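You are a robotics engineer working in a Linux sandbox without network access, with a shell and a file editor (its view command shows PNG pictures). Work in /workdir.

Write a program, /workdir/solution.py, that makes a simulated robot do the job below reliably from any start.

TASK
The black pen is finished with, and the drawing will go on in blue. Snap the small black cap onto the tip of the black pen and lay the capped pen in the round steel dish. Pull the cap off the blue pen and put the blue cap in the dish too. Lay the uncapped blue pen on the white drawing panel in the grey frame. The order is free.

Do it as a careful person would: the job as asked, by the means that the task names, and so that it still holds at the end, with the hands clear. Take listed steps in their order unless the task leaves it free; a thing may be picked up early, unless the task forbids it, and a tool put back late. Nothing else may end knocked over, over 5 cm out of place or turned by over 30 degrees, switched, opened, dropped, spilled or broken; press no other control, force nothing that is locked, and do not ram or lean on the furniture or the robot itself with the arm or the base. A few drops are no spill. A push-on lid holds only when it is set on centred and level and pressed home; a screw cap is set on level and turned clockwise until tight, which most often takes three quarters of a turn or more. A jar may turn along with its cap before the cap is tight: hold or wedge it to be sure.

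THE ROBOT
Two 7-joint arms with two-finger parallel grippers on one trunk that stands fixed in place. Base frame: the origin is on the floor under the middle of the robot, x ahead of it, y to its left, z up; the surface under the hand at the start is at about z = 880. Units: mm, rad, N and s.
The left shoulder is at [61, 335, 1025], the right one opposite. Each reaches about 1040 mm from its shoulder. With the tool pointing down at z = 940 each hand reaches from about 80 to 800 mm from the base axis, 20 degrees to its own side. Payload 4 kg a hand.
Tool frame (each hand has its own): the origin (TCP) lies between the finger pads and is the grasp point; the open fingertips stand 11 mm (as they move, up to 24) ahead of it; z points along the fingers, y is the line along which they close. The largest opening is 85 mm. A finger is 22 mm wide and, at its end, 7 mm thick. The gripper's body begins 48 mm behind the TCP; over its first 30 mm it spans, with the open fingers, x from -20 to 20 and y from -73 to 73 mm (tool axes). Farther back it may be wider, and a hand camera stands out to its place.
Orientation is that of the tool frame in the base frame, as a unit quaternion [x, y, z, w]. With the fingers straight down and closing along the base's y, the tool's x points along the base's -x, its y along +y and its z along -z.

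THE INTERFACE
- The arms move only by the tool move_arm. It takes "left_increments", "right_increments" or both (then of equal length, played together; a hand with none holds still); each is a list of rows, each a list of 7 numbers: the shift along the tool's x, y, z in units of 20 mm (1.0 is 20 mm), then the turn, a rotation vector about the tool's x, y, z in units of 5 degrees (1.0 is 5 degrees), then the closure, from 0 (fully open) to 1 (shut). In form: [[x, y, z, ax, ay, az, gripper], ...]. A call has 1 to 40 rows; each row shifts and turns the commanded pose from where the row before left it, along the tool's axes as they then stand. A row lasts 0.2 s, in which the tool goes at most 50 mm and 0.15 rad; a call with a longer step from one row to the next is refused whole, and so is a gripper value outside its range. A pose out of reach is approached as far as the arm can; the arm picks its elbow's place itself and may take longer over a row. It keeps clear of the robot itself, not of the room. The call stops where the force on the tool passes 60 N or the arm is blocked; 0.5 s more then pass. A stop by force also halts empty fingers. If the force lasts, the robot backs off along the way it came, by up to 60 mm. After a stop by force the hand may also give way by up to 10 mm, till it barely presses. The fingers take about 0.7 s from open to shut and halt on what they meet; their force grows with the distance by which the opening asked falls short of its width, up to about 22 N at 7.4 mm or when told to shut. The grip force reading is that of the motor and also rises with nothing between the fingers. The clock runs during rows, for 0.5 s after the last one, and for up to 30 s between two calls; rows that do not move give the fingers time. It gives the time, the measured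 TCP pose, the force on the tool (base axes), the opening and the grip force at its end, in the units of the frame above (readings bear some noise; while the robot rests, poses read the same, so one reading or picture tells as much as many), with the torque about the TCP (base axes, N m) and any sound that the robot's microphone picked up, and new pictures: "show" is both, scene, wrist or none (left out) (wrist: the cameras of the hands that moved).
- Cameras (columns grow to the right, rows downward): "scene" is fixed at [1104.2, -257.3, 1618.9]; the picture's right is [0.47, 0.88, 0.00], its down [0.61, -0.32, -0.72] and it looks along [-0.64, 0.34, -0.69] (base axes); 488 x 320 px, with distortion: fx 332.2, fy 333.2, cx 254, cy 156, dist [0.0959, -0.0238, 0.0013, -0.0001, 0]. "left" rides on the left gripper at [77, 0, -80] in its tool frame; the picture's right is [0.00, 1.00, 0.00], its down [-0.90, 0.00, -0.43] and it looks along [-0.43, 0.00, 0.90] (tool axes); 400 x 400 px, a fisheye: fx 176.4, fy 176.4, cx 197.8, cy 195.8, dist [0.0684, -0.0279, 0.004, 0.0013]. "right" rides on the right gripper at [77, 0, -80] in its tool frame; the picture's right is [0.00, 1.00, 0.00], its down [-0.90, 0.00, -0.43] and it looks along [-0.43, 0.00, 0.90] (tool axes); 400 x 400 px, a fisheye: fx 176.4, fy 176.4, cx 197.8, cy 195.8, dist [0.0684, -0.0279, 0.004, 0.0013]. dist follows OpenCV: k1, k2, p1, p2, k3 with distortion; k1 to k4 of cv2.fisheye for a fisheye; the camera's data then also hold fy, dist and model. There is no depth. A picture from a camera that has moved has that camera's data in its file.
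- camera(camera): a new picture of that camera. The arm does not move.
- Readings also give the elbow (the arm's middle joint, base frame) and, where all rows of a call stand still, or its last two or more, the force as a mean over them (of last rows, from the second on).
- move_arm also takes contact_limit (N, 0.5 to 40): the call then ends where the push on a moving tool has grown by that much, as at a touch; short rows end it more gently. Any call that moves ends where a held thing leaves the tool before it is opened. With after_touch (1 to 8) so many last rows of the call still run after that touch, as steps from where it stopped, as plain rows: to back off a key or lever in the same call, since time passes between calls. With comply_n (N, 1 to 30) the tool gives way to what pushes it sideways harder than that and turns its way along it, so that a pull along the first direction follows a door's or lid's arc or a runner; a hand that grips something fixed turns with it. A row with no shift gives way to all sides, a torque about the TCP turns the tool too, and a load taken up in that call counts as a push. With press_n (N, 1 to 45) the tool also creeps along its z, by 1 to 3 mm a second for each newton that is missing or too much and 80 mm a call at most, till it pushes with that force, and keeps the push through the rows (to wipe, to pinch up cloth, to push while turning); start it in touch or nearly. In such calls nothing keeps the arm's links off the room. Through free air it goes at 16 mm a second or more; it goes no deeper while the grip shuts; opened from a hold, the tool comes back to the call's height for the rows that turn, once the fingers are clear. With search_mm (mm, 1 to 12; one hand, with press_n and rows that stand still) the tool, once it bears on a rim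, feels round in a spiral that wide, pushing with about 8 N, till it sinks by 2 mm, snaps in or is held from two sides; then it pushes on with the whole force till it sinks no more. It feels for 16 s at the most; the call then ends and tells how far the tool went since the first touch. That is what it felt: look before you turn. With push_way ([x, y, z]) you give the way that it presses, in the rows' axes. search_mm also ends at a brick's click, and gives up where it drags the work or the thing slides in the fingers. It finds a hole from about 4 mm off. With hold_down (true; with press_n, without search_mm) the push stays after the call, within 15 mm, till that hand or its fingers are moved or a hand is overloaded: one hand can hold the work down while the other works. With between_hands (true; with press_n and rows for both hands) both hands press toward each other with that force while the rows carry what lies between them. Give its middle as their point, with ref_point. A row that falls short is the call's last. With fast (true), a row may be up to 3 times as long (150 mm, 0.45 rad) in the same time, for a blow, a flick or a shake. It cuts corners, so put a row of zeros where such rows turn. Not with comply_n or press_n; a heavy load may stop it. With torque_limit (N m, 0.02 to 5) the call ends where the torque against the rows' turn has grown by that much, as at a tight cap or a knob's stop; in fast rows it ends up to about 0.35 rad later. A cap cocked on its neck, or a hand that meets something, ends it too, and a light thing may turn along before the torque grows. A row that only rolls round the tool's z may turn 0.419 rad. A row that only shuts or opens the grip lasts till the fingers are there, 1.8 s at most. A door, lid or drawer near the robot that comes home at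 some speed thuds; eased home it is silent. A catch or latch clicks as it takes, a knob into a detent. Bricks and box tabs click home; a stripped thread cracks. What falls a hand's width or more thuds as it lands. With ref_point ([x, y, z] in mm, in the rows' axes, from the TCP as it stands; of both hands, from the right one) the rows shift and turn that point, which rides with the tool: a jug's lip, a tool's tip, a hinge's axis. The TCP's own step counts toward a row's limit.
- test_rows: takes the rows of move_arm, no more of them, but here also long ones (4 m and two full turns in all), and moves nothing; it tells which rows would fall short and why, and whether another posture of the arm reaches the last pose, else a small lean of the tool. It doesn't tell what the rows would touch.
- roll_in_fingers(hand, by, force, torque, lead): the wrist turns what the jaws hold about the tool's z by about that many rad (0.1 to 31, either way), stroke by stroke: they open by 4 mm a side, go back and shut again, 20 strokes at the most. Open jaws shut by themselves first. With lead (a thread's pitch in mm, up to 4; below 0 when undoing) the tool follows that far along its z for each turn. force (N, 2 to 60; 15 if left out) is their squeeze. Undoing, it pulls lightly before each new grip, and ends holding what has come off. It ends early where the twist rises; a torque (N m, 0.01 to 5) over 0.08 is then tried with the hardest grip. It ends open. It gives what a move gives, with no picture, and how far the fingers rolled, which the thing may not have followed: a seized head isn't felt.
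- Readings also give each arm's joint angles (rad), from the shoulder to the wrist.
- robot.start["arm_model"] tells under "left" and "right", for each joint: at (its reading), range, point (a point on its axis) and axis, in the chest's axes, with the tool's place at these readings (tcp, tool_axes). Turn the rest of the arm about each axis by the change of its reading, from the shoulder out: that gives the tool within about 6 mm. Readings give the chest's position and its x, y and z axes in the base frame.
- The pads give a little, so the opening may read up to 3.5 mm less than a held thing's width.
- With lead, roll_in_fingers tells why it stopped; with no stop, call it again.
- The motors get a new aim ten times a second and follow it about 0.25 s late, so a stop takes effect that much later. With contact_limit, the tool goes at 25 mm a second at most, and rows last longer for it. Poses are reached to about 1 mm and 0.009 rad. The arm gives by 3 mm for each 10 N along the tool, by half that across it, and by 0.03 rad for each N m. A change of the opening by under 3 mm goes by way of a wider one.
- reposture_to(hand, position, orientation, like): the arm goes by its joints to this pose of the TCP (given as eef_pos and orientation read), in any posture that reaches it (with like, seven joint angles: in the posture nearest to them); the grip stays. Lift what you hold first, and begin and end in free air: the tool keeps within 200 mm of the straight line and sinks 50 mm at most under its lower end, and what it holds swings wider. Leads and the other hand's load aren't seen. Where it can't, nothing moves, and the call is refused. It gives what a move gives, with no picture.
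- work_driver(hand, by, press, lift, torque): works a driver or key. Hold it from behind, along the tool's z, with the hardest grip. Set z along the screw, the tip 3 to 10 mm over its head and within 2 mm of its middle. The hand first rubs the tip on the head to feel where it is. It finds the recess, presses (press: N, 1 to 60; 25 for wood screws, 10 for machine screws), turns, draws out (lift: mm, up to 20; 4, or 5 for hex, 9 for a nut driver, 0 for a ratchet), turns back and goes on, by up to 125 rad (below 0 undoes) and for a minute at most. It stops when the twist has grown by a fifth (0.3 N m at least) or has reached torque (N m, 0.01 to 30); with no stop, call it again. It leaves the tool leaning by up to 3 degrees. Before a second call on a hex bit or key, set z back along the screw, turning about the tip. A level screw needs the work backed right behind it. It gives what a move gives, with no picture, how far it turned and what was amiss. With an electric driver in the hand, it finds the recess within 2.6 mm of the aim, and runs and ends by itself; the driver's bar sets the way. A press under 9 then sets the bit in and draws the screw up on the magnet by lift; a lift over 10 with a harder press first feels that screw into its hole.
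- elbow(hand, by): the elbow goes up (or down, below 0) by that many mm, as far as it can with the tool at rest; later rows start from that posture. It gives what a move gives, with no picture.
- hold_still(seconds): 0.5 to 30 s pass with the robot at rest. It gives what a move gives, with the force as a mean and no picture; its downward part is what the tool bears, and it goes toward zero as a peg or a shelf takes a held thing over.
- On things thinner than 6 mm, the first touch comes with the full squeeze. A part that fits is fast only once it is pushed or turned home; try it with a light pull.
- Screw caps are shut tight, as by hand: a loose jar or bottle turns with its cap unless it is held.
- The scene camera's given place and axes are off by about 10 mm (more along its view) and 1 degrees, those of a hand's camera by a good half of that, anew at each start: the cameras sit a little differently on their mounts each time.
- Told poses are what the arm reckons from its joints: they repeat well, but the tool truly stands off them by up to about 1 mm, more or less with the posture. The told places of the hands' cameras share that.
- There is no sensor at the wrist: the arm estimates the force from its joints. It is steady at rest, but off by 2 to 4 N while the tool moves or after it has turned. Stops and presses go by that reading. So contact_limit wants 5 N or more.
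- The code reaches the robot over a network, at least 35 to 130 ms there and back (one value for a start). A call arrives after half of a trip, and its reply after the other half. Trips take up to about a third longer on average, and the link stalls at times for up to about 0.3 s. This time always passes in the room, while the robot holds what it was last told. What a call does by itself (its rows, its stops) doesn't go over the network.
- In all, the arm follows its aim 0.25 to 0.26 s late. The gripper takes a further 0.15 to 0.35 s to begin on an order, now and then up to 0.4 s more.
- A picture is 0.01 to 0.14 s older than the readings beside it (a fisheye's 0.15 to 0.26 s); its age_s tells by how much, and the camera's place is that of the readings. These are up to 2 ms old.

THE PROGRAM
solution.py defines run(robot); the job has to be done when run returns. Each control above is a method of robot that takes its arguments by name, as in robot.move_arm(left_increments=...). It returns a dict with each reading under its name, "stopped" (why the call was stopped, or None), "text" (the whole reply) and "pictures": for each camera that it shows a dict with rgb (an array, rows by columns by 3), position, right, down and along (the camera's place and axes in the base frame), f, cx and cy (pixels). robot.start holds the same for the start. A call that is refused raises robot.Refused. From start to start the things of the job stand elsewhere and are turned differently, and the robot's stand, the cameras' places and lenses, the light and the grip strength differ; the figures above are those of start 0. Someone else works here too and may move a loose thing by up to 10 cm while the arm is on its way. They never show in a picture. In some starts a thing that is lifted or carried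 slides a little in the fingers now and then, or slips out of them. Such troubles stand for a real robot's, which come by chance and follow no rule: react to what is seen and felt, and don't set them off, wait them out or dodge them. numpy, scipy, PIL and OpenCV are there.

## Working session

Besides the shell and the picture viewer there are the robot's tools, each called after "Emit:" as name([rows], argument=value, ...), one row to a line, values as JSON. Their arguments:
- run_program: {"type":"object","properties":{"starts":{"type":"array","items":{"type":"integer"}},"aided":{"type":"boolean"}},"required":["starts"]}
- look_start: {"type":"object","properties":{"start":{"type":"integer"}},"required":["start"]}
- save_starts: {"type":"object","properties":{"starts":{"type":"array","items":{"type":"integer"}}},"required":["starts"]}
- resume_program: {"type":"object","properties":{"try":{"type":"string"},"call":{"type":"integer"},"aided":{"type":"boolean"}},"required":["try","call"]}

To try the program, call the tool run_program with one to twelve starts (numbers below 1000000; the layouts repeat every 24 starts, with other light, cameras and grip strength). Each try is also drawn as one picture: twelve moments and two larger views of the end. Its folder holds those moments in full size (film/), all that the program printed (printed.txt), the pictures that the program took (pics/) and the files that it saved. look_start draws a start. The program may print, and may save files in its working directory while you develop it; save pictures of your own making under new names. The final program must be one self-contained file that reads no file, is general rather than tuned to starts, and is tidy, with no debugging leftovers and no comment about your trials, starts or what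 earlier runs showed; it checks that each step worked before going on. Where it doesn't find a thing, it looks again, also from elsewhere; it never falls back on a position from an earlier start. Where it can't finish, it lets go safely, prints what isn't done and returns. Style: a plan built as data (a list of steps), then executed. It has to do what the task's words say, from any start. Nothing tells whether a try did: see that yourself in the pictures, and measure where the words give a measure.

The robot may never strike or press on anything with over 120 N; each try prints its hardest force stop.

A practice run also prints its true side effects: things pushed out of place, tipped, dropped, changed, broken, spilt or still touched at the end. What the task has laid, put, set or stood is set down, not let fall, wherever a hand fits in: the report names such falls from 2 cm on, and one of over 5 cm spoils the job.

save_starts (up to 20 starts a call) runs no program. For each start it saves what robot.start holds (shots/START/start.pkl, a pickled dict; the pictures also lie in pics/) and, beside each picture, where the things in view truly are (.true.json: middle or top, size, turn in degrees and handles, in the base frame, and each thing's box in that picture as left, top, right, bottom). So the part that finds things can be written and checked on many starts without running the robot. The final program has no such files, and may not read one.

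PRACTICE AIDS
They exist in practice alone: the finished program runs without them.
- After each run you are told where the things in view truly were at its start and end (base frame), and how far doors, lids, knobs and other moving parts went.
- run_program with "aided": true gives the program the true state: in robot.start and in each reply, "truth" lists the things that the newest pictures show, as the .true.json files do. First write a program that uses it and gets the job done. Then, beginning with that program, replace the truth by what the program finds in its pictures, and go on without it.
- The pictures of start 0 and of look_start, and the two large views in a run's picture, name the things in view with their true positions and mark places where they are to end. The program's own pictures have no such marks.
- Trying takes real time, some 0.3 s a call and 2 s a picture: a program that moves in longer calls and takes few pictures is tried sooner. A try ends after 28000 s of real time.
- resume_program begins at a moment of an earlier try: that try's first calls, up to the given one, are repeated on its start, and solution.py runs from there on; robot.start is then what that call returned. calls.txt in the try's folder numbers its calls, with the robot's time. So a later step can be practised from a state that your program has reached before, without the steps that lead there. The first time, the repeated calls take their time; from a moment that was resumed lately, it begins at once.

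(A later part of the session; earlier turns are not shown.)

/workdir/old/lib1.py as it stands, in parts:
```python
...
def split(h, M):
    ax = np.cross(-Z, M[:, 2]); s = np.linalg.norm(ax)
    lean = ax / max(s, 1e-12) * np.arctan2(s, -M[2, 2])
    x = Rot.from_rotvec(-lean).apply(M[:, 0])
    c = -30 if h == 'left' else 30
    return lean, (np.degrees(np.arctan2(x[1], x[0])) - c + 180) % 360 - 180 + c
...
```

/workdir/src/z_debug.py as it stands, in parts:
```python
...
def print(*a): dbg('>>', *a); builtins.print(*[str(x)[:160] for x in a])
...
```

View /workdir/runs/014_start21/film.png

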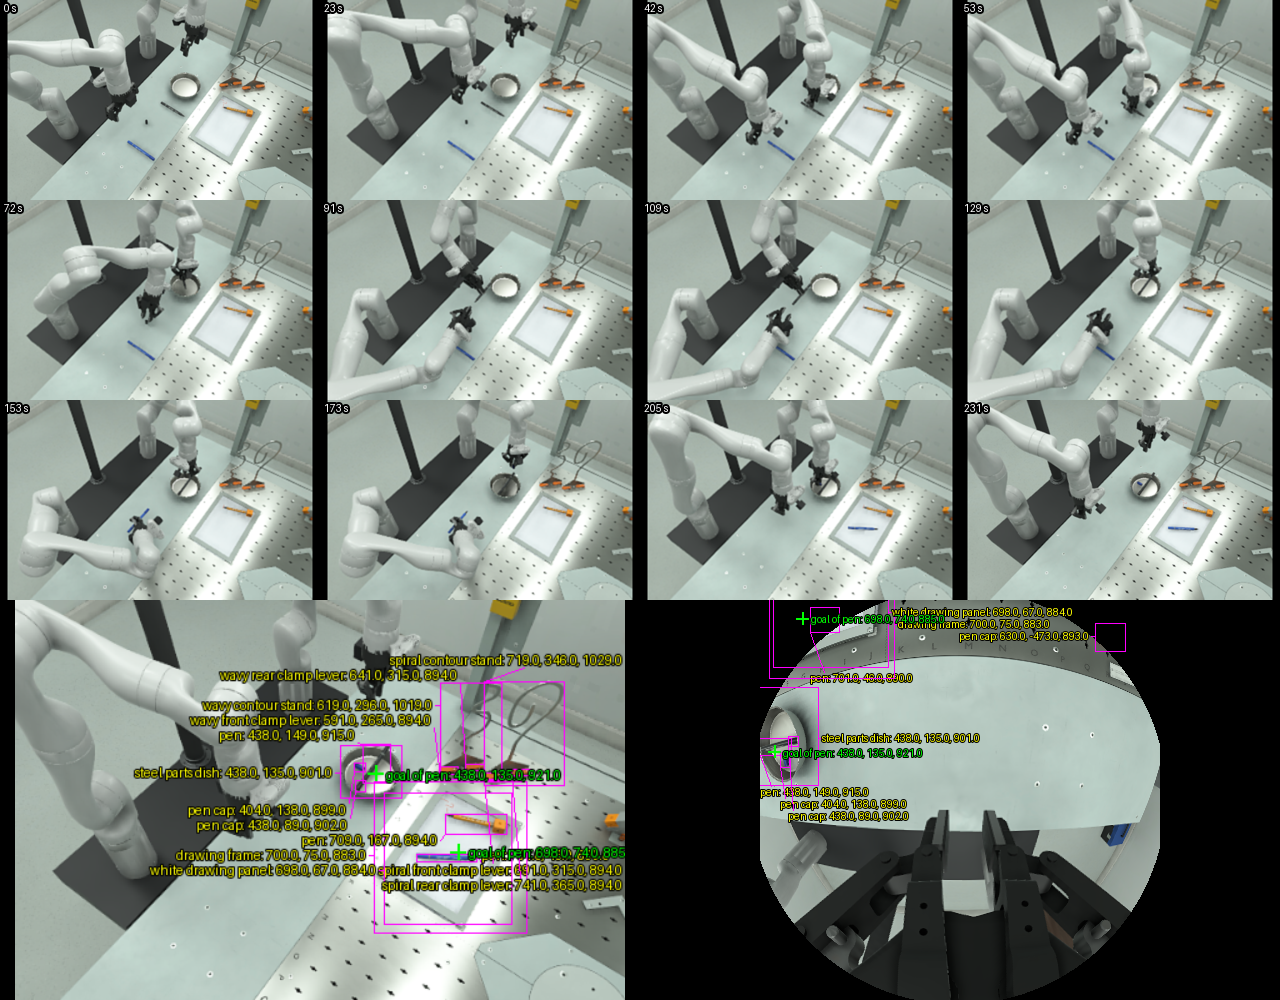

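```bash
cd /workdir && sed 's/ \[(\[.*//' runs/014_start4/out.txt | cut -c1-170; grep -h '>>' runs/014*/out.txt; cat runs/014_start4/printed.txt; ls runs/014_start4
```

```text
== calibrate the left camera t0 call None
== calibrate the right camera t8 call 3
== look over the bench t19 call 6
 view 0 right [ 399.9 -110.  1090. ] call 10
    find_rod 0.96 [558.7  49.5 886. ] h0.1 t-0.5
    find_rod 0.93 [ 559.3 -200.1  884.6] h-0.4 t-0.1
    find_rod 0.98 [501.1 -78.8 893.5] h-69.9 t-90.0
 view 1 left [ 400.   269.6 1090. ] call 14
    find_dish 0.84 [470.2 226.1 893. ] h-0.0 t0.0
 view 2 right [ 600.4  -59.9 1030.7] call 18
    find_panel 0.84 [802.1 126.6 885. ] h90.0 t0.0
== pick up the black pen t34 call 18
  t36 ([400.0, 269.6, 1090.0], [-1.7, 1.0, -1.6], 28.5) ([600.4, -60.0, 1030.6], [0.8, -2.6, 2.5], 85.1)  
 view 3 left [559.2  50.6 961.1] call 24
    find_rod 0.89 [557.9  50.  886.3] h-0.1 t-0.3
 view 4 left [558.1  49.9 929.5] call 28
    fit_rod 0.89 [558.1  49.9 886.4] h-0.1 t-0.7
  t50 ([557.9, 49.6, 904.4], [1.0, 1.4, 1.4], 28.5) ([409.8, -230.2, 1029.7], [1.9, -5.1, 0.6], 85.1) TOUCH 
  t53 ([558.1, 49.7, 905.1], [0.3, 0.8, -0.5], 10.9) ([409.9, -230.2, 1029.7], [2.0, -5.0, 0.6], 85.1)  
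 view 5 left [557.9  49.7 940.3] call 37
    fit_rod 0.98 [557.5  49.8 921.5] h-0.3 t-0.8
    fit_rod 0.98 [557.5  49.8 921.2] h-0.3 t-1.1
    grasp left [-0.4 -0.  18.8] h0.0 t0.9 change [-0.4  0.  -0.5] [ 0.  -0.9  0. ]
== pick up the black cap t55 call 37
  t57 ([557.9, 49.7, 940.3], [0.9, 0.8, -0.4], 10.9) ([409.9, -230.2, 1029.7], [1.6, -5.9, 0.3], 27.5)  
 view 6 right [497.1 -72.1 971.1] call 49
    find_rod 0.97 [500.2 -80.6 893.5] h-62.8 t-90.0
 view 7 right [499.8 -71.9 940. ] call 53
    fit_rod 0.95 [500.  -80.3 893.6] h-88.0 t-90.0
  t75 ([409.8, 207.3, 944.0], [0.3, 0.6, 4.6], 10.9) ([500.4, -72.5, 916.6], [-1.1, 0.2, -0.9], 11.5)  
== snap the black cap onto the black pen t77 call 58
 view 8 right [ 485.5 -269.7  939.9] call 65
    fit_rod 0.87 [ 479.8 -142.4  933.3] h-90.9 t0.6
    fit_rod 0.87 [ 479.8 -142.5  933.3] h-90.9 t0.6
    grasp left [ 0.9 -0.  18.7] h0.0 t0.2 change [ 1.3  0.  -0. ] [0.  0.8 0. ]
 view 9 left [ 466.4 -141.1  946.4] call 67
    fit_rod 0.75 [ 480.9 -245.8  935.1] h89.7 t0.1
    fit_rod 0.76 [ 480.9 -245.8  935.1] h89.6 t0.1
    grasp right [ 1.9  0.  24.7] h0.0 t69.8 change [ 1.3  0.  -1.5] [0.  0.2 0. ]
 view 10 right [ 485.1 -258.   938.6] call 71
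    fit_rod 0.88 [ 479.8 -141.3  934. ] h-90.0 t-0.5
    fit_rod 0.88 [ 479.8 -141.3  934. ] h-90.0 t-0.5
    grasp left [ 0.8 -0.  18.6] h0.0 t0.2 change [-0.1  0.  -0.2] [ 0. -0.  0.]
 view 11 left [ 466.7 -140.6  947.1] call 73
    fit_rod 0.76 [ 480.4 -234.3  933.9] h90.3 t-0.0
    fit_rod 0.82 [ 480.2 -234.3  933.7] h89.4 t1.0
    grasp right [ 1.8  0.  24.6] h0.0 t68.6 change [-0.1  0.   0.1] [0.  1.2 0. ]
  t102 ([468.3, -133.8, 946.6], [-1.3, 11.2, 2.1], 10.9) ([487.6, -219.3, 938.4], [2.4, -10.1, -0.2], 11.5)  {'heard': 'snap'}
  t102 ([469.0, -132.4, 946.2], [-1.0, 14.1, 2.4], 10.9) ([488.1, -217.7, 938.1], [3.2, -12.5, -0.1], 11.5)  
  t104 ([466.5, -140.2, 947.7], [1.2, 1.9, 0.8], 10.9) ([485.3, -225.8, 939.5], [0.5, 0.3, -0.3], 11.5)  
  t105 ([466.6, -140.4, 947.6], [1.0, 0.2, 1.7], 10.9) ([485.0, -225.1, 939.4], [-0.2, 1.0, -0.9], 35.5)  
 view 12 left [ 466.6 -140.4  947.5] call 83
    fit_rod 0.87 [ 480.1 -138.6  934.3] h-90.0 t0.0
    fit_rod 0.50 [ 479.8 -130.4  933.5] h-93.5 t1.9
== lay the black pen in the dish t107 call 83
 view 13 left [469.  252.2 954.8] call 87
    find_dish 0.73 [470.9 225.4 893.1] h0.0 t0.0
 view 14 left [469.  252.2 954.8] call 89
    fit_rod 0.86 [469.1 254.2 936.1] h-89.9 t-0.4
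    fit_rod 0.59 [468.3 254.9 941.6] h-90.5 t4.9
    grasp left [-2.  -0.  18.7] h0.0 t0.5 change [-2.8  0.   0.1] [ 0.  -0.3  0. ]
  t120 ([471.2, 236.2, 934.3], [0.1, 1.8, 1.7], 10.9) ([484.8, -285.0, 939.4], [0.7, 0.8, 0.7], 35.5) TOUCH 
  t123 ([471.4, 235.7, 934.8], [0.0, -1.3, 0.1], 24.3) ([484.8, -285.0, 939.4], [0.7, 0.0, 0.2], 35.5)  
 view 15 left [ 470.8  235.5 1004.3] call 99
    fit_rod 0.87 [471.1 241.1 916.1] h-90.0 t-11.5
== pick up the blue pen t127 call 99
  t128 ([470.8, 235.5, 1004.4], [-0.2, -1.0, 0.9], 24.3) ([484.8, -285.1, 939.4], [-0.2, 0.5, 0.9], 27.5)  
 view 16 right [ 553.3 -200.4  961. ] call 104
    find_rod 0.90 [ 557.6 -200.3  884.2] h-0.1 t-0.3
 view 17 right [ 550.7 -200.2  929.4] call 108
    fit_rod 0.90 [ 557.6 -200.2  884.5] h-0.1 t-0.4
  t140 ([470.8, 235.5, 1004.4], [0.6, -0.5, 0.4], 24.3) ([552.0, -200.6, 906.0], [-1.0, 0.0, 1.6], 27.5) TOUCH 
  t143 ([470.8, 235.6, 1004.4], [0.6, -1.7, 1.2], 24.3) ([552.3, -200.5, 906.9], [0.6, -0.6, 1.1], 10.9)  
 view 18 right [ 552.  -200.7  942. ] call 117
    fit_rod 0.96 [ 557.4 -200.6  920.7] h0.1 t-0.2
    fit_rod 0.96 [ 557.8 -200.6  920.7] h0.1 t-0.8
    grasp right [-7.7 -0.  20.5] h0.0 t35.0 change [-0.7  0.   0.1] [ 0. -0.  0.]
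== pull the cap off the blue pen t145 call 117
  t153 ([470.8, 235.5, 1004.3], [-0.2, -0.1, 0.6], 35.2) ([495.5, -171.1, 949.4], [0.2, 1.9, -0.6], 10.9)  
 view 19 left [466.4 -51.8 947.1] call 125
    fit_rod 0.94 [ 480.2 -164.3  934.1] h89.6 t-0.0
    fit_rod 0.94 [ 480.2 -164.3  934.1] h89.6 t-0.0
    grasp right [-7.  -0.  21.5] h0.0 t35.0 change [1.2 0.  0.4] [0. 0. 0.]
  t162 ([467.7, -98.2, 946.8], [-0.1, -0.1, 2.2], 12.2) ([494.9, -173.2, 949.2], [1.2, 0.3, -1.0], 10.9)  
  t166 ([468.1, -42.3, 946.6], [0.9, -0.2, 1.0], 11.5) ([494.7, -173.1, 949.0], [-0.8, 0.3, 0.3], 10.9)  {'heard': 'pop'}
 view 20 left [468.  -42.7 946.6] call 131
    fit_rod 0.48 [ 479.5 -179.   933.6] h89.4 t0.5
    fit_rod 0.95 [ 479.6 -165.2  933.8] h89.5 t0.5
== lay the blue pen on the drawing panel t167 call 131
 view 21 right [677.   18.8 947.7] call 137
    find_panel 0.77 [800.9 125.5 885. ] h90.0 t0.0
    clutter_on 312
 view 22 right [795.3  91.5 943.1] call 144
    fit_rod 0.98 [800.8  95.1 921.5] h32.2 t0.3
    fit_rod 0.98 [800.5  94.9 921.3] h32.2 t1.2
    grasp right [-7.1 -0.  21.4] h0.0 t35.0 change [-0.2  0.   0. ] [0. 0. 0.]
  t187 ([410.1, 371.1, 941.7], [-0.9, 0.5, 1.5], 11.5) ([795.1, 92.3, 912.7], [0.4, 1.1, 0.7], 10.9) TOUCH 
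  t190 ([410.1, 371.1, 941.7], [-1.2, 0.1, 1.2], 11.5) ([795.1, 92.4, 913.7], [-0.1, 0.9, 0.0], 24.3)  
 view 23 right [795.1  92.2 983.5] call 152
    fit_rod 0.93 [800.9  95.7 891.5] h31.8 t-0.2
== lay the blue cap in the dish t193 call 152
 view 24 left [417.1 225.1 954.8] call 157
    find_dish 0.72 [470.5 225.8 893.1] h0.0 t-0.0
  t205 ([430.6, 226.4, 918.6], [0.3, -0.7, 1.1], 11.5) ([410.1, -54.5, 1029.8], [1.5, 0.3, -0.3], 24.3) TOUCH 
  t208 ([430.8, 226.4, 919.8], [-0.2, 0.0, -0.5], 24.3) ([410.2, -54.5, 1029.8], [1.4, -0.2, 0.2], 24.3)  
 view 25 left [430.2 226.1 989.1] call 165
    fit_rod 0.94 [436.8 231.8 900.3] h-0.4 t0.5
== check that all lies in its place t211 call 165
 view 26 left [ 470.7  240.5 1009.3] call 168
    fit_rod 0.85 [470.6 240.  914.9] h-89.9 t-12.0
 view 27 left [437.8 232.4 993.6] call 171
    fit_rod 0.94 [436.7 231.9 899.8] h-0.2 t0.7
 view 28 right [789.8  87.6 980.3] call 175
    fit_rod 0.92 [800.6  95.6 891.2] h31.7 t-0.3
== withdraw the left hand t223 call 175
== withdraw the right hand t229 call 177
>> The job is done.
cpu 19 calls 178 views 29
>> The job is done.
>> The job is done.
>> The job is done.
>> The job is done.
>> The job is done.
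>> The job is done.
The job is done.
calls.txt
film
film.png
log.pkl
out.txt
pics
printed.txt
solution.py
```

Emit:
run_program(starts=[40,41,42,44,46,47,49,50,53,54,55,56], aided=true)

```text
start 40: the program ran to its end; ended at 239 s after 174 calls; force stops 0; side effects: none; picture: runs/015_start40/film.png
truly, at the start (base frame, mm): pen middle [559.0, 99.0, 885.0], turned -90.0 degrees; steel parts dish middle [485.0, 350.0, 901.0], turned 40.0 degrees; pen middle [558.0, -150.0, 886.0], turned -90.0 degrees; white drawing panel top [798.0, 174.0, 885.0], turned -90.0 degrees; pen cap middle [500.0, -31.0, 893.0], turned -90.0 degrees; wavy front clamp lever middle [691.0, 365.0, 894.0], turned to -0.0 degrees (shut 0.0, open 90.0); wavy contour stand middle [719.0, 396.0, 1019.0], turned -135.0 degrees; main switch middle [356.0, -120.0, 785.0], turned to 90.0 degrees (shut 0.0, open 90.0); wavy rear clamp lever middle [741.0, 415.0, 894.0], turned to -0.0 degrees (shut 0.0, open 90.0); pen cap middle [621.0, -151.0, 885.0], turned -90.0 degrees; light knob middle [355.0, -220.0, 785.0], turned to 90.0 degrees (shut 0.0, open 90.0); spiral contour stand middle [819.0, 446.0, 1029.0], turned -135.0 degrees; spiral front clamp lever middle [791.0, 415.0, 894.0], turned to -0.0 degrees (shut 0.0, open 90.0); drawing frame middle [800.0, 175.0, 883.0], turned -90.0 degrees; white drawing panel middle [798.0, 167.0, 884.0], turned -90.0 degrees; pen middle [809.0, 267.0, 894.0], turned 107.0 degrees
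truly, at the end (base frame, mm): pen middle [483.0, 364.0, 915.0], turned -7.0 degrees; steel parts dish middle [486.0, 350.0, 901.0], turned 40.0 degrees; pen middle [800.0, 135.0, 890.0], turned -55.0 degrees; white drawing panel top [798.0, 174.0, 885.0], turned -90.0 degrees; pen cap middle [483.0, 304.0, 902.0], turned 175.0 degrees; pen cap middle [451.0, 353.0, 899.0], turned -90.0 degrees; wavy front clamp lever middle [691.0, 365.0, 894.0], turned to -0.0 degrees (shut 0.0, open 90.0); wavy contour stand middle [719.0, 396.0, 1019.0], turned -135.0 degrees; pen cap middle [730.0, -373.0, 893.0], turned -70.0 degrees; ruler middle [672.0, -478.0, 882.0], turned -88.0 degrees
truly, parts that move: wavy front clamp lever turns from 0 (shut) to 90 (open) degrees: -0 at the start, -0 to -0 on the way, -0 at the end; main switch turns from 0 (shut) to 90 (open) degrees: 90 at the start, 90 to 90 on the way, 90 at the end; wavy rear clamp lever turns from 0 (shut) to 90 (open) degrees: -0 at the start, -0 to -0 on the way, -0 at the end; light knob turns from 0 (shut) to 90 (open) degrees: 90 at the start, 90 to 90 on the way, 90 at the end; spiral front clamp lever turns from 0 (shut) to 90 (open) degrees: -0 at the start, -0 to -0 on the way, -0 at the end; spiral rear clamp lever turns from 0 (shut) to 90 (open) degrees: -0 at the start, -0 to -0 on the way, -0 at the end
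The job is done.

start 41: the program ran to its end; ended at 227 s after 171 calls; force stops 0; side effects: none; picture: runs/015_start41/film.png
truly, at the start (base frame, mm): pen middle [559.0, 99.0, 885.0], turned -90.0 degrees; steel parts dish middle [434.0, 432.0, 901.0], turned -101.0 degrees; pen middle [558.0, -150.0, 886.0], turned -90.0 degrees; white drawing panel top [798.0, 174.0, 885.0], turned -90.0 degrees; pen cap middle [500.0, -31.0, 893.0], turned -90.0 degrees; main switch middle [356.0, -120.0, 785.0], turned to 90.0 degrees (shut 0.0, open 90.0); pen cap middle [621.0, -151.0, 885.0], turned -90.0 degrees; light knob middle [355.0, -220.0, 785.0], turned to 90.0 degrees (shut 0.0, open 90.0); wavy front clamp lever middle [691.0, 365.0, 894.0], turned to -0.0 degrees (shut 0.0, open 90.0); wavy contour stand middle [719.0, 396.0, 1019.0], turned -135.0 degrees
truly, at the end (base frame, mm): pen middle [434.0, 447.0, 916.0], turned 168.0 degrees; steel parts dish middle [434.0, 432.0, 901.0], turned -101.0 degrees; pen middle [801.0, 135.0, 890.0], turned -55.0 degrees; white drawing panel top [798.0, 174.0, 885.0], turned -90.0 degrees; pen cap middle [433.0, 386.0, 902.0], turned -179.0 degrees; pen cap middle [397.0, 435.0, 899.0], turned -90.0 degrees; wavy front clamp lever middle [691.0, 365.0, 894.0], turned to -0.0 degrees (shut 0.0, open 90.0); wavy contour stand middle [719.0, 396.0, 1019.0], turned -135.0 degrees; pen cap middle [730.0, -373.0, 893.0], turned -70.0 degrees; ruler middle [672.0, -478.0, 882.0], turned -88.0 degrees
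truly, parts that move: main switch turns from 0 (shut) to 90 (open) degrees: 90 at the start, 90 to 90 on the way, 90 at the end; light knob turns from 0 (shut) to 90 (open) degrees: 90 at the start, 90 to 90 on the way, 90 at the end; wavy front clamp lever turns from 0 (shut) to 90 (open) degrees: -0 at the start, -0 to -0 on the way, -0 at the end; wavy rear clamp lever turns from 0 (shut) to 90 (open) degrees: -0 at the start, -0 to -0 on the way, -0 at the end; spiral front clamp lever turns from 0 (shut) to 90 (open) degrees: -0 at the start, -0 to -0 on the way, -0 at the end; spiral rear clamp lever turns from 0 (shut) to 90 (open) degrees: -0 at the start, -0 to -0 on the way, -0 at the end
The job is done.

start 42: the program ran to its end; ended at 226 s after 179 calls; force stops 0; side effects: none; picture: runs/015_start42/film.png
truly, at the start (base frame, mm): pen middle [509.0, 49.0, 885.0], turned -90.0 degrees; steel parts dish middle [457.0, 288.0, 901.0], turned -171.0 degrees; pen middle [508.0, -200.0, 886.0], turned -90.0 degrees; white drawing panel top [748.0, 124.0, 885.0], turned -90.0 degrees; pen cap middle [450.0, -81.0, 893.0], turned -90.0 degrees; pen cap middle [571.0, -201.0, 885.0], turned -90.0 degrees; wavy front clamp lever middle [641.0, 315.0, 894.0], turned to -0.0 degrees (shut 0.0, open 90.0); wavy contour stand middle [669.0, 346.0, 1019.0], turned -135.0 degrees; wavy rear clamp lever middle [691.0, 365.0, 894.0], turned to -0.0 degrees (shut 0.0, open 90.0); spiral contour stand middle [769.0, 396.0, 1029.0], turned -135.0 degrees
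truly, at the end (base frame, mm): pen middle [458.0, 302.0, 915.0], turned 169.0 degrees; steel parts dish middle [457.0, 287.0, 901.0], turned -171.0 degrees; pen middle [750.0, 87.0, 890.0], turned -56.0 degrees; white drawing panel top [748.0, 124.0, 885.0], turned -90.0 degrees; pen cap middle [457.0, 241.0, 902.0], turned -180.0 degrees; pen cap middle [423.0, 290.0, 899.0], turned -90.0 degrees; wavy front clamp lever middle [641.0, 315.0, 894.0], turned to -0.0 degrees (shut 0.0, open 90.0); wavy contour stand middle [669.0, 346.0, 1019.0], turned -135.0 degrees; wavy rear clamp lever middle [691.0, 365.0, 894.0], turned to -0.0 degrees (shut 0.0, open 90.0); pen cap middle [680.0, -423.0, 893.0], turned -70.0 degrees; white drawing panel middle [748.0, 117.0, 884.0], turned -90.0 degrees; drawing frame middle [750.0, 125.0, 883.0], turned -90.0 degrees; spiral front clamp lever middle [741.0, 365.0, 894.0], turned to -0.0 degrees (shut 0.0, open 90.0); spiral contour stand middle [769.0, 396.0, 1029.0], turned -135.0 degrees; ruler middle [622.0, -528.0, 882.0], turned -88.0 degrees
truly, parts that move: wavy front clamp lever turns from 0 (shut) to 90 (open) degrees: -0 at the start, -0 to -0 on the way, -0 at the end; wavy rear clamp lever turns from 0 (shut) to 90 (open) degrees: -0 at the start, -0 to -0 on the way, -0 at the end; spiral front clamp lever turns from 0 (shut) to 90 (open) degrees: -0 at the start, -0 to -0 on the way, -0 at the end; spiral rear clamp lever turns from 0 (shut) to 90 (open) degrees: -0 at the start, -0 to -0 on the way, -0 at the end
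The job is done.

start 44: the program ran to its end; ended at 228 s after 179 calls; force stops 0; side effects: none; picture: runs/015_start44/film.png
truly, at the start (base frame, mm): pen middle [509.0, 49.0, 885.0], turned -90.0 degrees; steel parts dish middle [443.0, 279.0, 901.0], turned 13.0 degrees; pen middle [508.0, -200.0, 886.0], turned -90.0 degrees; white drawing panel top [748.0, 124.0, 885.0], turned -90.0 degrees; pen cap middle [450.0, -81.0, 893.0], turned -90.0 degrees; pen cap middle [571.0, -201.0, 885.0], turned -90.0 degrees; wavy front clamp lever middle [641.0, 315.0, 894.0], turned to -0.0 degrees (shut 0.0, open 90.0); wavy contour stand middle [669.0, 346.0, 1019.0], turned -135.0 degrees; white drawing panel middle [748.0, 117.0, 884.0], turned -90.0 degrees; wavy rear clamp lever middle [691.0, 365.0, 894.0], turned to -0.0 degrees (shut 0.0, open 90.0); drawing frame middle [750.0, 125.0, 883.0], turned -90.0 degrees; pen middle [759.0, 217.0, 894.0], turned 107.0 degrees; spiral front clamp lever middle [741.0, 365.0, 894.0], turned to -0.0 degrees (shut 0.0, open 90.0); spiral contour stand middle [769.0, 396.0, 1029.0], turned -135.0 degrees; pen cap middle [680.0, -423.0, 893.0], turned -70.0 degrees
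truly, at the end (base frame, mm): pen middle [443.0, 294.0, 915.0], turned 167.0 degrees; steel parts dish middle [443.0, 280.0, 901.0], turned 14.0 degrees; pen middle [751.0, 85.0, 890.0], turned -56.0 degrees; white drawing panel top [748.0, 124.0, 885.0], turned -90.0 degrees; pen cap middle [442.0, 234.0, 902.0], turned 179.0 degrees; pen cap middle [409.0, 283.0, 899.0], turned -90.0 degrees; wavy front clamp lever middle [641.0, 315.0, 894.0], turned to -0.0 degrees (shut 0.0, open 90.0); wavy contour stand middle [669.0, 346.0, 1019.0], turned -135.0 degrees; wavy rear clamp lever middle [691.0, 365.0, 894.0], turned to -0.0 degrees (shut 0.0, open 90.0); pen cap middle [680.0, -423.0, 893.0], turned -70.0 degrees; white drawing panel middle [748.0, 117.0, 884.0], turned -90.0 degrees; drawing frame middle [750.0, 125.0, 883.0], turned -90.0 degrees; spiral front clamp lever middle [741.0, 365.0, 894.0], turned to -0.0 degrees (shut 0.0, open 90.0); spiral contour stand middle [769.0, 396.0, 1029.0], turned -135.0 degrees; ruler middle [622.0, -528.0, 882.0], turned -88.0 degrees
truly, parts that move: wavy front clamp lever turns from 0 (shut) to 90 (open) degrees: -0 at the start, -0 to -0 on the way, -0 at the end; wavy rear clamp lever turns from 0 (shut) to 90 (open) degrees: -0 at the start, -0 to -0 on the way, -0 at the end; spiral front clamp lever turns from 0 (shut) to 90 (open) degrees: -0 at the start, -0 to -0 on the way, -0 at the end; spiral rear clamp lever turns from 0 (shut) to 90 (open) degrees: -0 at the start, -0 to -0 on the way, -0 at the end
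The job is done.

start 46: the program ran to its end; ended at 248 s after 185 calls; force stops 0; side effects: none; picture: runs/015_start46/film.png
truly, at the start (base frame, mm): pen middle [509.0, 99.0, 885.0], turned -90.0 degrees; steel parts dish middle [363.0, 441.0, 901.0], turned -14.0 degrees; pen middle [508.0, -150.0, 886.0], turned -90.0 degrees; white drawing panel top [748.0, 174.0, 885.0], turned -90.0 degrees; pen cap middle [450.0, -31.0, 893.0], turned -90.0 degrees; pen cap middle [571.0, -151.0, 885.0], turned -90.0 degrees; wavy front clamp lever middle [641.0, 365.0, 894.0], turned to -0.0 degrees (shut 0.0, open 90.0); wavy contour stand middle [669.0, 396.0, 1019.0], turned -135.0 degrees; wavy rear clamp lever middle [691.0, 415.0, 894.0], turned to -0.0 degrees (shut 0.0, open 90.0)
truly, at the end (base frame, mm): pen middle [366.0, 453.0, 915.0], turned 177.0 degrees; steel parts dish middle [365.0, 438.0, 901.0], turned -12.0 degrees; pen middle [751.0, 135.0, 891.0], turned -54.0 degrees; white drawing panel top [748.0, 174.0, 885.0], turned -90.0 degrees; pen cap middle [367.0, 392.0, 902.0], turned -173.0 degrees; pen cap middle [330.0, 440.0, 899.0], turned -90.0 degrees; wavy front clamp lever middle [641.0, 365.0, 894.0], turned to -0.0 degrees (shut 0.0, open 90.0); wavy contour stand middle [669.0, 396.0, 1019.0], turned -135.0 degrees; pen cap middle [680.0, -373.0, 893.0], turned -70.0 degrees; ruler middle [622.0, -478.0, 882.0], turned -88.0 degrees; wavy rear clamp lever middle [691.0, 415.0, 894.0], turned to -0.0 degrees (shut 0.0, open 90.0); white drawing panel middle [748.0, 167.0, 884.0], turned -90.0 degrees; drawing frame middle [750.0, 175.0, 883.0], turned -90.0 degrees
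truly, parts that move: wavy front clamp lever turns from 0 (shut) to 90 (open) degrees: -0 at the start, -0 to -0 on the way, -0 at the end; wavy rear clamp lever turns from 0 (shut) to 90 (open) degrees: -0 at the start, -0 to -0 on the way, -0 at the end; spiral front clamp lever turns from 0 (shut) to 90 (open) degrees: -0 at the start, -0 to -0 on the way, -0 at the end; spiral rear clamp lever turns from 0 (shut) to 90 (open) degrees: -0 at the start, -0 to -0 on the way, -0 at the end
The job is done.

start 47: the program ran to its end; ended at 243 s after 180 calls; force stops 0; side effects: none; picture: runs/015_start47/film.png
truly, at the start (base frame, mm): pen middle [459.0, 49.0, 885.0], turned -90.0 degrees; steel parts dish middle [314.0, 295.0, 901.0], turned -117.0 degrees; pen middle [458.0, -200.0, 886.0], turned -90.0 degrees; white drawing panel top [698.0, 124.0, 885.0], turned -90.0 degrees; pen cap middle [400.0, -81.0, 893.0], turned -90.0 degrees; pen cap middle [521.0, -201.0, 885.0], turned -90.0 degrees; wavy front clamp lever middle [591.0, 315.0, 894.0], turned to -0.0 degrees (shut 0.0, open 90.0); wavy contour stand middle [619.0, 346.0, 1019.0], turned -135.0 degrees
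truly, at the end (base frame, mm): pen middle [314.0, 309.0, 915.0], turned 169.0 degrees; steel parts dish middle [314.0, 295.0, 901.0], turned -117.0 degrees; pen middle [701.0, 87.0, 890.0], turned -54.0 degrees; white drawing panel top [698.0, 124.0, 885.0], turned -90.0 degrees; pen cap middle [313.0, 249.0, 902.0], turned -180.0 degrees; pen cap middle [281.0, 297.0, 899.0], turned -90.0 degrees; wavy front clamp lever middle [591.0, 315.0, 894.0], turned to -0.0 degrees (shut 0.0, open 90.0); wavy contour stand middle [619.0, 346.0, 1019.0], turned -135.0 degrees; wavy rear clamp lever middle [641.0, 365.0, 894.0], turned to -0.0 degrees (shut 0.0, open 90.0); pen cap middle [630.0, -423.0, 893.0], turned -70.0 degrees; drawing frame middle [700.0, 125.0, 883.0], turned -90.0 degrees; white drawing panel middle [698.0, 117.0, 884.0], turned -90.0 degrees; spiral front clamp lever middle [691.0, 365.0, 894.0], turned to -0.0 degrees (shut 0.0, open 90.0); spiral contour stand middle [719.0, 396.0, 1029.0], turned -135.0 degrees; pen middle [709.0, 217.0, 894.0], turned 107.0 degrees; ruler middle [572.0, -528.0, 882.0], turned -88.0 degrees
truly, parts that move: wavy front clamp lever turns from 0 (shut) to 90 (open) degrees: -0 at the start, -0 to -0 on the way, -0 at the end; wavy rear clamp lever turns from 0 (shut) to 90 (open) degrees: -0 at the start, -0 to -0 on the way, -0 at the end; spiral front clamp lever turns from 0 (shut) to 90 (open) degrees: -0 at the start, -0 to -0 on the way, -0 at the end; spiral rear clamp lever turns from 0 (shut) to 90 (open) degrees: -0 at the start, -0 to -0 on the way, -0 at the end
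The job is done.

start 49: the program ran to its end; ended at 238 s after 178 calls; force stops 0; side effects: none; picture: runs/015_start49/film.png
truly, at the start (base frame, mm): pen middle [459.0, 99.0, 885.0], turned -90.0 degrees; steel parts dish middle [306.0, 217.0, 901.0], turned -108.0 degrees; pen middle [458.0, -150.0, 886.0], turned -90.0 degrees; white drawing panel top [698.0, 174.0, 885.0], turned -90.0 degrees; pen cap middle [400.0, -31.0, 893.0], turned -90.0 degrees; pen cap middle [521.0, -151.0, 885.0], turned -90.0 degrees; wavy front clamp lever middle [591.0, 365.0, 894.0], turned to -0.0 degrees (shut 0.0, open 90.0); wavy contour stand middle [619.0, 396.0, 1019.0], turned -135.0 degrees; white drawing panel middle [698.0, 167.0, 884.0], turned -90.0 degrees; drawing frame middle [700.0, 175.0, 883.0], turned -90.0 degrees; wavy rear clamp lever middle [641.0, 415.0, 894.0], turned to -0.0 degrees (shut 0.0, open 90.0); pen cap middle [630.0, -373.0, 893.0], turned -70.0 degrees; pen middle [709.0, 267.0, 894.0], turned 107.0 degrees; spiral front clamp lever middle [691.0, 415.0, 894.0], turned to -0.0 degrees (shut 0.0, open 90.0); spiral contour stand middle [719.0, 446.0, 1029.0], turned -135.0 degrees
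truly, at the end (base frame, mm): pen middle [306.0, 232.0, 915.0], turned 166.0 degrees; steel parts dish middle [306.0, 217.0, 901.0], turned -108.0 degrees; pen middle [700.0, 137.0, 890.0], turned -51.0 degrees; white drawing panel top [698.0, 174.0, 885.0], turned -90.0 degrees; pen cap middle [305.0, 171.0, 902.0], turned 175.0 degrees; pen cap middle [271.0, 222.0, 899.0], turned -90.0 degrees; wavy front clamp lever middle [591.0, 365.0, 894.0], turned to -0.0 degrees (shut 0.0, open 90.0); wavy contour stand middle [619.0, 396.0, 1019.0], turned -135.0 degrees; pen cap middle [630.0, -373.0, 893.0], turned -70.0 degrees; wavy rear clamp lever middle [641.0, 415.0, 894.0], turned to -0.0 degrees (shut 0.0, open 90.0); ruler middle [572.0, -478.0, 882.0], turned -88.0 degrees; white drawing panel middle [698.0, 167.0, 884.0], turned -90.0 degrees; drawing frame middle [700.0, 175.0, 883.0], turned -90.0 degrees; pen middle [709.0, 267.0, 894.0], turned 107.0 degrees; spiral front clamp lever middle [691.0, 415.0, 894.0], turned to -0.0 degrees (shut 0.0, open 90.0); spiral contour stand middle [719.0, 446.0, 1029.0], turned -135.0 degrees
truly, parts that move: wavy front clamp lever turns from 0 (shut) to 90 (open) degrees: -0 at the start, -0 to -0 on the way, -0 at the end; wavy rear clamp lever turns from 0 (shut) to 90 (open) degrees: -0 at the start, -0 to -0 on the way, -0 at the end; spiral front clamp lever turns from 0 (shut) to 90 (open) degrees: -0 at the start, -0 to -0 on the way, -0 at the end; spiral rear clamp lever turns from 0 (shut) to 90 (open) degrees: -0 at the start, -0 to -0 on the way, -0 at the end
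The job is done.

start 50: the program ran to its end; ended at 245 s after 180 calls; force stops 0; side effects: none; picture: runs/015_start50/film.png
truly, at the start (base frame, mm): pen middle [509.0, 49.0, 885.0], turned -90.0 degrees; steel parts dish middle [429.0, 317.0, 901.0], turned -164.0 degrees; pen middle [508.0, -200.0, 886.0], turned -90.0 degrees; white drawing panel top [748.0, 124.0, 885.0], turned -90.0 degrees; pen cap middle [450.0, -81.0, 893.0], turned -90.0 degrees; wavy front clamp lever middle [641.0, 315.0, 894.0], turned to -0.0 degrees (shut 0.0, open 90.0); wavy contour stand middle [669.0, 346.0, 1019.0], turned -135.0 degrees; pen cap middle [571.0, -201.0, 885.0], turned -90.0 degrees; wavy rear clamp lever middle [691.0, 365.0, 894.0], turned to -0.0 degrees (shut 0.0, open 90.0); white drawing panel middle [748.0, 117.0, 884.0], turned -90.0 degrees; drawing frame middle [750.0, 125.0, 883.0], turned -90.0 degrees; spiral contour stand middle [769.0, 396.0, 1029.0], turned -135.0 degrees; spiral front clamp lever middle [741.0, 365.0, 894.0], turned to -0.0 degrees (shut 0.0, open 90.0); pen middle [759.0, 217.0, 894.0], turned 107.0 degrees
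truly, at the end (base frame, mm): pen middle [442.0, 335.0, 916.0], turned 178.0 degrees; steel parts dish middle [429.0, 317.0, 901.0], turned -164.0 degrees; pen middle [753.0, 95.0, 890.0], turned -56.0 degrees; white drawing panel top [748.0, 124.0, 885.0], turned -90.0 degrees; pen cap middle [454.0, 275.0, 902.0], turned -169.0 degrees; pen cap middle [392.0, 322.0, 899.0], turned -90.0 degrees; wavy front clamp lever middle [641.0, 315.0, 894.0], turned to -0.0 degrees (shut 0.0, open 90.0); wavy contour stand middle [669.0, 346.0, 1019.0], turned -135.0 degrees; wavy rear clamp lever middle [691.0, 365.0, 894.0], turned to -0.0 degrees (shut 0.0, open 90.0); pen cap middle [680.0, -423.0, 893.0], turned -70.0 degrees; white drawing panel middle [748.0, 117.0, 884.0], turned -90.0 degrees; drawing frame middle [750.0, 125.0, 883.0], turned -90.0 degrees; spiral front clamp lever middle [741.0, 365.0, 894.0], turned to -0.0 degrees (shut 0.0, open 90.0); spiral contour stand middle [769.0, 396.0, 1029.0], turned -135.0 degrees; ruler middle [622.0, -528.0, 882.0], turned -88.0 degrees; pen middle [759.0, 217.0, 894.0], turned 107.0 degrees
truly, parts that move: wavy front clamp lever turns from 0 (shut) to 90 (open) degrees: -0 at the start, -0 to -0 on the way, -0 at the end; wavy rear clamp lever turns from 0 (shut) to 90 (open) degrees: -0 at the start, -0 to -0 on the way, -0 at the end; spiral front clamp lever turns from 0 (shut) to 90 (open) degrees: -0 at the start, -0 to -0 on the way, -0 at the end; spiral rear clamp lever turns from 0 (shut) to 90 (open) degrees: -0 at the start, -0 to -0 on the way, -0 at the end
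lay the blue pen on the drawing panel: the left hand did not get to its aim
The job is done.

start 53: the program ran to its end; ended at 243 s after 186 calls; force stops 0; side effects: none; picture: runs/015_start53/film.png
truly, at the start (base frame, mm): pen middle [508.0, -1.0, 885.0], turned -90.0 degrees; steel parts dish middle [383.0, 177.0, 901.0], turned -155.0 degrees; pen middle [508.0, -250.0, 886.0], turned -90.0 degrees; white drawing panel top [748.0, 74.0, 885.0], turned -90.0 degrees; wavy front clamp lever middle [641.0, 265.0, 894.0], turned to -0.0 degrees (shut 0.0, open 90.0); pen cap middle [450.0, -131.0, 893.0], turned -90.0 degrees; wavy contour stand middle [669.0, 296.0, 1019.0], turned -135.0 degrees; wavy rear clamp lever middle [691.0, 315.0, 894.0], turned to -0.0 degrees (shut 0.0, open 90.0); pen cap middle [571.0, -251.0, 885.0], turned -90.0 degrees; spiral front clamp lever middle [741.0, 315.0, 894.0], turned to -0.0 degrees (shut 0.0, open 90.0); spiral contour stand middle [769.0, 346.0, 1029.0], turned -135.0 degrees; drawing frame middle [750.0, 75.0, 883.0], turned -90.0 degrees; white drawing panel middle [748.0, 67.0, 884.0], turned -90.0 degrees; pen middle [759.0, 167.0, 894.0], turned 107.0 degrees
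truly, at the end (base frame, mm): pen middle [383.0, 191.0, 915.0], turned 168.0 degrees; steel parts dish middle [383.0, 177.0, 901.0], turned -156.0 degrees; pen middle [751.0, 35.0, 890.0], turned -60.0 degrees; white drawing panel top [748.0, 74.0, 885.0], turned -90.0 degrees; pen cap middle [350.0, 180.0, 899.0], turned -90.0 degrees; pen cap middle [383.0, 130.0, 902.0], turned -180.0 degrees; wavy front clamp lever middle [641.0, 265.0, 894.0], turned to -0.0 degrees (shut 0.0, open 90.0); wavy contour stand middle [669.0, 296.0, 1019.0], turned -135.0 degrees; wavy rear clamp lever middle [691.0, 315.0, 894.0], turned to -0.0 degrees (shut 0.0, open 90.0); spiral front clamp lever middle [741.0, 315.0, 894.0], turned to -0.0 degrees (shut 0.0, open 90.0); spiral contour stand middle [769.0, 346.0, 1029.0], turned -135.0 degrees; pen cap middle [680.0, -473.0, 893.0], turned -70.0 degrees; drawing frame middle [750.0, 75.0, 883.0], turned -90.0 degrees; white drawing panel middle [748.0, 67.0, 884.0], turned -90.0 degrees
truly, parts that move: wavy front clamp lever turns from 0 (shut) to 90 (open) degrees: -0 at the start, -0 to -0 on the way, -0 at the end; wavy rear clamp lever turns from 0 (shut) to 90 (open) degrees: -0 at the start, -0 to -0 on the way, -0 at the end; spiral front clamp lever turns from 0 (shut) to 90 (open) degrees: -0 at the start, -0 to -0 on the way, -0 at the end; spiral rear clamp lever turns from 0 (shut) to 90 (open) degrees: -0 at the start, -0 to -0 on the way, -0 at the end
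The job is done.

start 54: the program ran to its end; ended at 224 s after 176 calls; force stops 0; side effects: none; picture: runs/015_start54/film.png
truly, at the start (base frame, mm): pen middle [508.0, -1.0, 885.0], turned -90.0 degrees; steel parts dish middle [521.0, 116.0, 901.0], turned 161.0 degrees; pen middle [508.0, -250.0, 886.0], turned -90.0 degrees; white drawing panel top [748.0, 74.0, 885.0], turned -90.0 degrees; pen cap middle [450.0, -131.0, 893.0], turned -90.0 degrees; pen cap middle [571.0, -251.0, 885.0], turned -90.0 degrees; wavy front clamp lever middle [641.0, 265.0, 894.0], turned to -0.0 degrees (shut 0.0, open 90.0); wavy contour stand middle [669.0, 296.0, 1019.0], turned -135.0 degrees
truly, at the end (base frame, mm): pen middle [522.0, 130.0, 915.0], turned 169.0 degrees; steel parts dish middle [521.0, 116.0, 901.0], turned 161.0 degrees; pen middle [748.0, 35.0, 890.0], turned -59.0 degrees; white drawing panel top [748.0, 74.0, 885.0], turned -90.0 degrees; pen cap middle [486.0, 118.0, 899.0], turned -90.0 degrees; pen cap middle [521.0, 69.0, 902.0], turned -179.0 degrees; wavy front clamp lever middle [641.0, 265.0, 894.0], turned to -0.0 degrees (shut 0.0, open 90.0); wavy contour stand middle [669.0, 296.0, 1019.0], turned -135.0 degrees; wavy rear clamp lever middle [691.0, 315.0, 894.0], turned to -0.0 degrees (shut 0.0, open 90.0); spiral contour stand middle [769.0, 346.0, 1029.0], turned -135.0 degrees; pen cap middle [680.0, -473.0, 893.0], turned -70.0 degrees; drawing frame middle [750.0, 75.0, 883.0], turned -90.0 degrees; white drawing panel middle [748.0, 67.0, 884.0], turned -90.0 degrees
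truly, parts that move: wavy front clamp lever turns from 0 (shut) to 90 (open) degrees: -0 at the start, -0 to -0 on the way, -0 at the end; wavy rear clamp lever turns from 0 (shut) to 90 (open) degrees: -0 at the start, -0 to -0 on the way, -0 at the end; spiral front clamp lever turns from 0 (shut) to 90 (open) degrees: -0 at the start, -0 to -0 on the way, -0 at the end; spiral rear clamp lever turns from 0 (shut) to 90 (open) degrees: -0 at the start, -0 to -0 on the way, -0 at the end
The job is done.

start 55: the program ran to its end; ended at 232 s after 178 calls; force stops 0; side effects: none; picture: runs/015_start55/film.png
truly, at the start (base frame, mm): pen middle [508.0, 50.0, 885.0], turned -90.0 degrees; steel parts dish middle [365.0, 390.0, 901.0], turned -177.0 degrees; pen middle [508.0, -200.0, 886.0], turned -90.0 degrees; white drawing panel top [748.0, 124.0, 885.0], turned -90.0 degrees; pen cap middle [450.0, -81.0, 893.0], turned -90.0 degrees; wavy contour stand middle [669.0, 346.0, 1019.0], turned -135.0 degrees; wavy front clamp lever middle [640.0, 315.0, 894.0], turned to -0.0 degrees (shut 0.0, open 90.0); pen cap middle [571.0, -201.0, 885.0], turned -90.0 degrees; wavy rear clamp lever middle [690.0, 365.0, 894.0], turned to -0.0 degrees (shut 0.0, open 90.0); spiral contour stand middle [769.0, 396.0, 1029.0], turned -135.0 degrees
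truly, at the end (base frame, mm): pen middle [365.0, 405.0, 915.0], turned 168.0 degrees; steel parts dish middle [365.0, 390.0, 901.0], turned -177.0 degrees; pen middle [752.0, 97.0, 891.0], turned -56.0 degrees; white drawing panel top [748.0, 124.0, 885.0], turned -90.0 degrees; pen cap middle [364.0, 344.0, 902.0], turned 180.0 degrees; pen cap middle [329.0, 392.0, 899.0], turned -90.0 degrees; wavy front clamp lever middle [640.0, 315.0, 894.0], turned to -0.0 degrees (shut 0.0, open 90.0); wavy contour stand middle [669.0, 346.0, 1019.0], turned -135.0 degrees; wavy rear clamp lever middle [690.0, 365.0, 894.0], turned to -0.0 degrees (shut 0.0, open 90.0); pen cap middle [680.0, -423.0, 893.0], turned -70.0 degrees; white drawing panel middle [748.0, 118.0, 884.0], turned -90.0 degrees; drawing frame middle [750.0, 125.0, 883.0], turned -90.0 degrees; spiral front clamp lever middle [740.0, 365.0, 894.0], turned to -0.0 degrees (shut 0.0, open 90.0); spiral contour stand middle [769.0, 396.0, 1029.0], turned -135.0 degrees; ruler middle [622.0, -528.0, 882.0], turned -88.0 degrees
truly, parts that move: wavy front clamp lever turns from 0 (shut) to 90 (open) degrees: -0 at the start, -0 to -0 on the way, -0 at the end; wavy rear clamp lever turns from 0 (shut) to 90 (open) degrees: -0 at the start, -0 to -0 on the way, -0 at the end; spiral front clamp lever turns from 0 (shut) to 90 (open) degrees: -0 at the start, -0 to -0 on the way, -0 at the end; spiral rear clamp lever turns from 0 (shut) to 90 (open) degrees: -0 at the start, -0 to -0 on the way, -0 at the end
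The job is done.

start 56: the program ran to its end; ended at 243 s after 183 calls; force stops 0; side effects: none; picture: runs/015_start56/film.png
truly, at the start (base frame, mm): pen middle [509.0, 49.0, 885.0], turned -90.0 degrees; steel parts dish middle [387.0, 329.0, 901.0], turned -91.0 degrees; pen middle [508.0, -200.0, 886.0], turned -90.0 degrees; white drawing panel top [748.0, 124.0, 885.0], turned -90.0 degrees; pen cap middle [450.0, -81.0, 893.0], turned -90.0 degrees; wavy front clamp lever middle [641.0, 315.0, 894.0], turned to -0.0 degrees (shut 0.0, open 90.0); wavy contour stand middle [669.0, 346.0, 1019.0], turned -135.0 degrees; pen cap middle [571.0, -201.0, 885.0], turned -90.0 degrees; wavy rear clamp lever middle [691.0, 365.0, 894.0], turned to -0.0 degrees (shut 0.0, open 90.0); spiral contour stand middle [769.0, 396.0, 1029.0], turned -135.0 degrees; white drawing panel middle [748.0, 117.0, 884.0], turned -90.0 degrees; drawing frame middle [750.0, 125.0, 883.0], turned -90.0 degrees; spiral front clamp lever middle [741.0, 365.0, 894.0], turned to -0.0 degrees (shut 0.0, open 90.0)
truly, at the end (base frame, mm): pen middle [387.0, 344.0, 915.0], turned -9.0 degrees; steel parts dish middle [387.0, 329.0, 901.0], turned -91.0 degrees; pen middle [749.0, 85.0, 890.0], turned -56.0 degrees; white drawing panel top [748.0, 124.0, 885.0], turned -90.0 degrees; pen cap middle [386.0, 283.0, 902.0], turned -175.0 degrees; pen cap middle [355.0, 333.0, 899.0], turned -90.0 degrees; wavy front clamp lever middle [641.0, 315.0, 894.0], turned to -0.0 degrees (shut 0.0, open 90.0); wavy contour stand middle [669.0, 346.0, 1019.0], turned -135.0 degrees; wavy rear clamp lever middle [691.0, 365.0, 894.0], turned to -0.0 degrees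 (shut 0.0, open 90.0); pen cap middle [680.0, -423.0, 893.0], turned -70.0 degrees; white drawing panel middle [748.0, 117.0, 884.0], turned -90.0 degrees; drawing frame middle [750.0, 125.0, 883.0], turned -90.0 degrees; spiral front clamp lever middle [741.0, 365.0, 894.0], turned to -0.0 degrees (shut 0.0, open 90.0); ruler middle [622.0, -528.0, 882.0], turned -88.0 degrees; spiral contour stand middle [769.0, 396.0, 1029.0], turned -135.0 degrees
truly, parts that move: wavy front clamp lever turns from 0 (shut) to 90 (open) degrees: -0 at the start, -0 to -0 on the way, -0 at the end; wavy rear clamp lever turns from 0 (shut) to 90 (open) degrees: -0 at the start, -0 to -0 on the way, -0 at the end; spiral front clamp lever turns from 0 (shut) to 90 (open) degrees: -0 at the start, -0 to -0 on the way, -0 at the end; spiral rear clamp lever turns from 0 (shut) to 90 (open) degrees: -0 at the start, -0 to -0 on the way, -0 at the end
The job is done.
```

```bash
cd /workdir; for d in runs/015*; do echo $d $(grep '>>' $d/out.txt | tr '\n' ' ') $(tail -1 $d/out.txt); done; grep -H ' grasp ' runs/015*/out.txt | python3 -c "
import sys,re
for l in sys.stdin:
    m=re.search(r'change \[(.*?)\] \[(.*?)\]',l); a=[abs(float(x)) for x in m[1].split()]; b=[abs(float(x)) for x in m[2].split()]
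    if max(a)>3.3 or max(b)>3: print(l.strip())
"
```

```text
runs/015_start40 >> The job is done. cpu 16 calls 174 views 30
runs/015_start41 >> The job is done. cpu 17 calls 171 views 29
runs/015_start42 >> The job is done. cpu 16 calls 179 views 29
runs/015_start44 >> The job is done. cpu 18 calls 179 views 29
runs/015_start46 >> The job is done. cpu 16 calls 185 views 33
runs/015_start47 >> The job is done. cpu 16 calls 180 views 29
runs/015_start49 >> The job is done. cpu 17 calls 178 views 29
runs/015_start50 >> lay the blue pen on the drawing panel: the left hand did not get to its aim >> The job is done. cpu 16 calls 180 views 30
runs/015_start53 >> The job is done. cpu 16 calls 186 views 29
runs/015_start54 >> The job is done. cpu 17 calls 176 views 29
runs/015_start55 >> The job is done. cpu 16 calls 178 views 31
runs/015_start56 >> The job is done. cpu 17 calls 183 views 30
```

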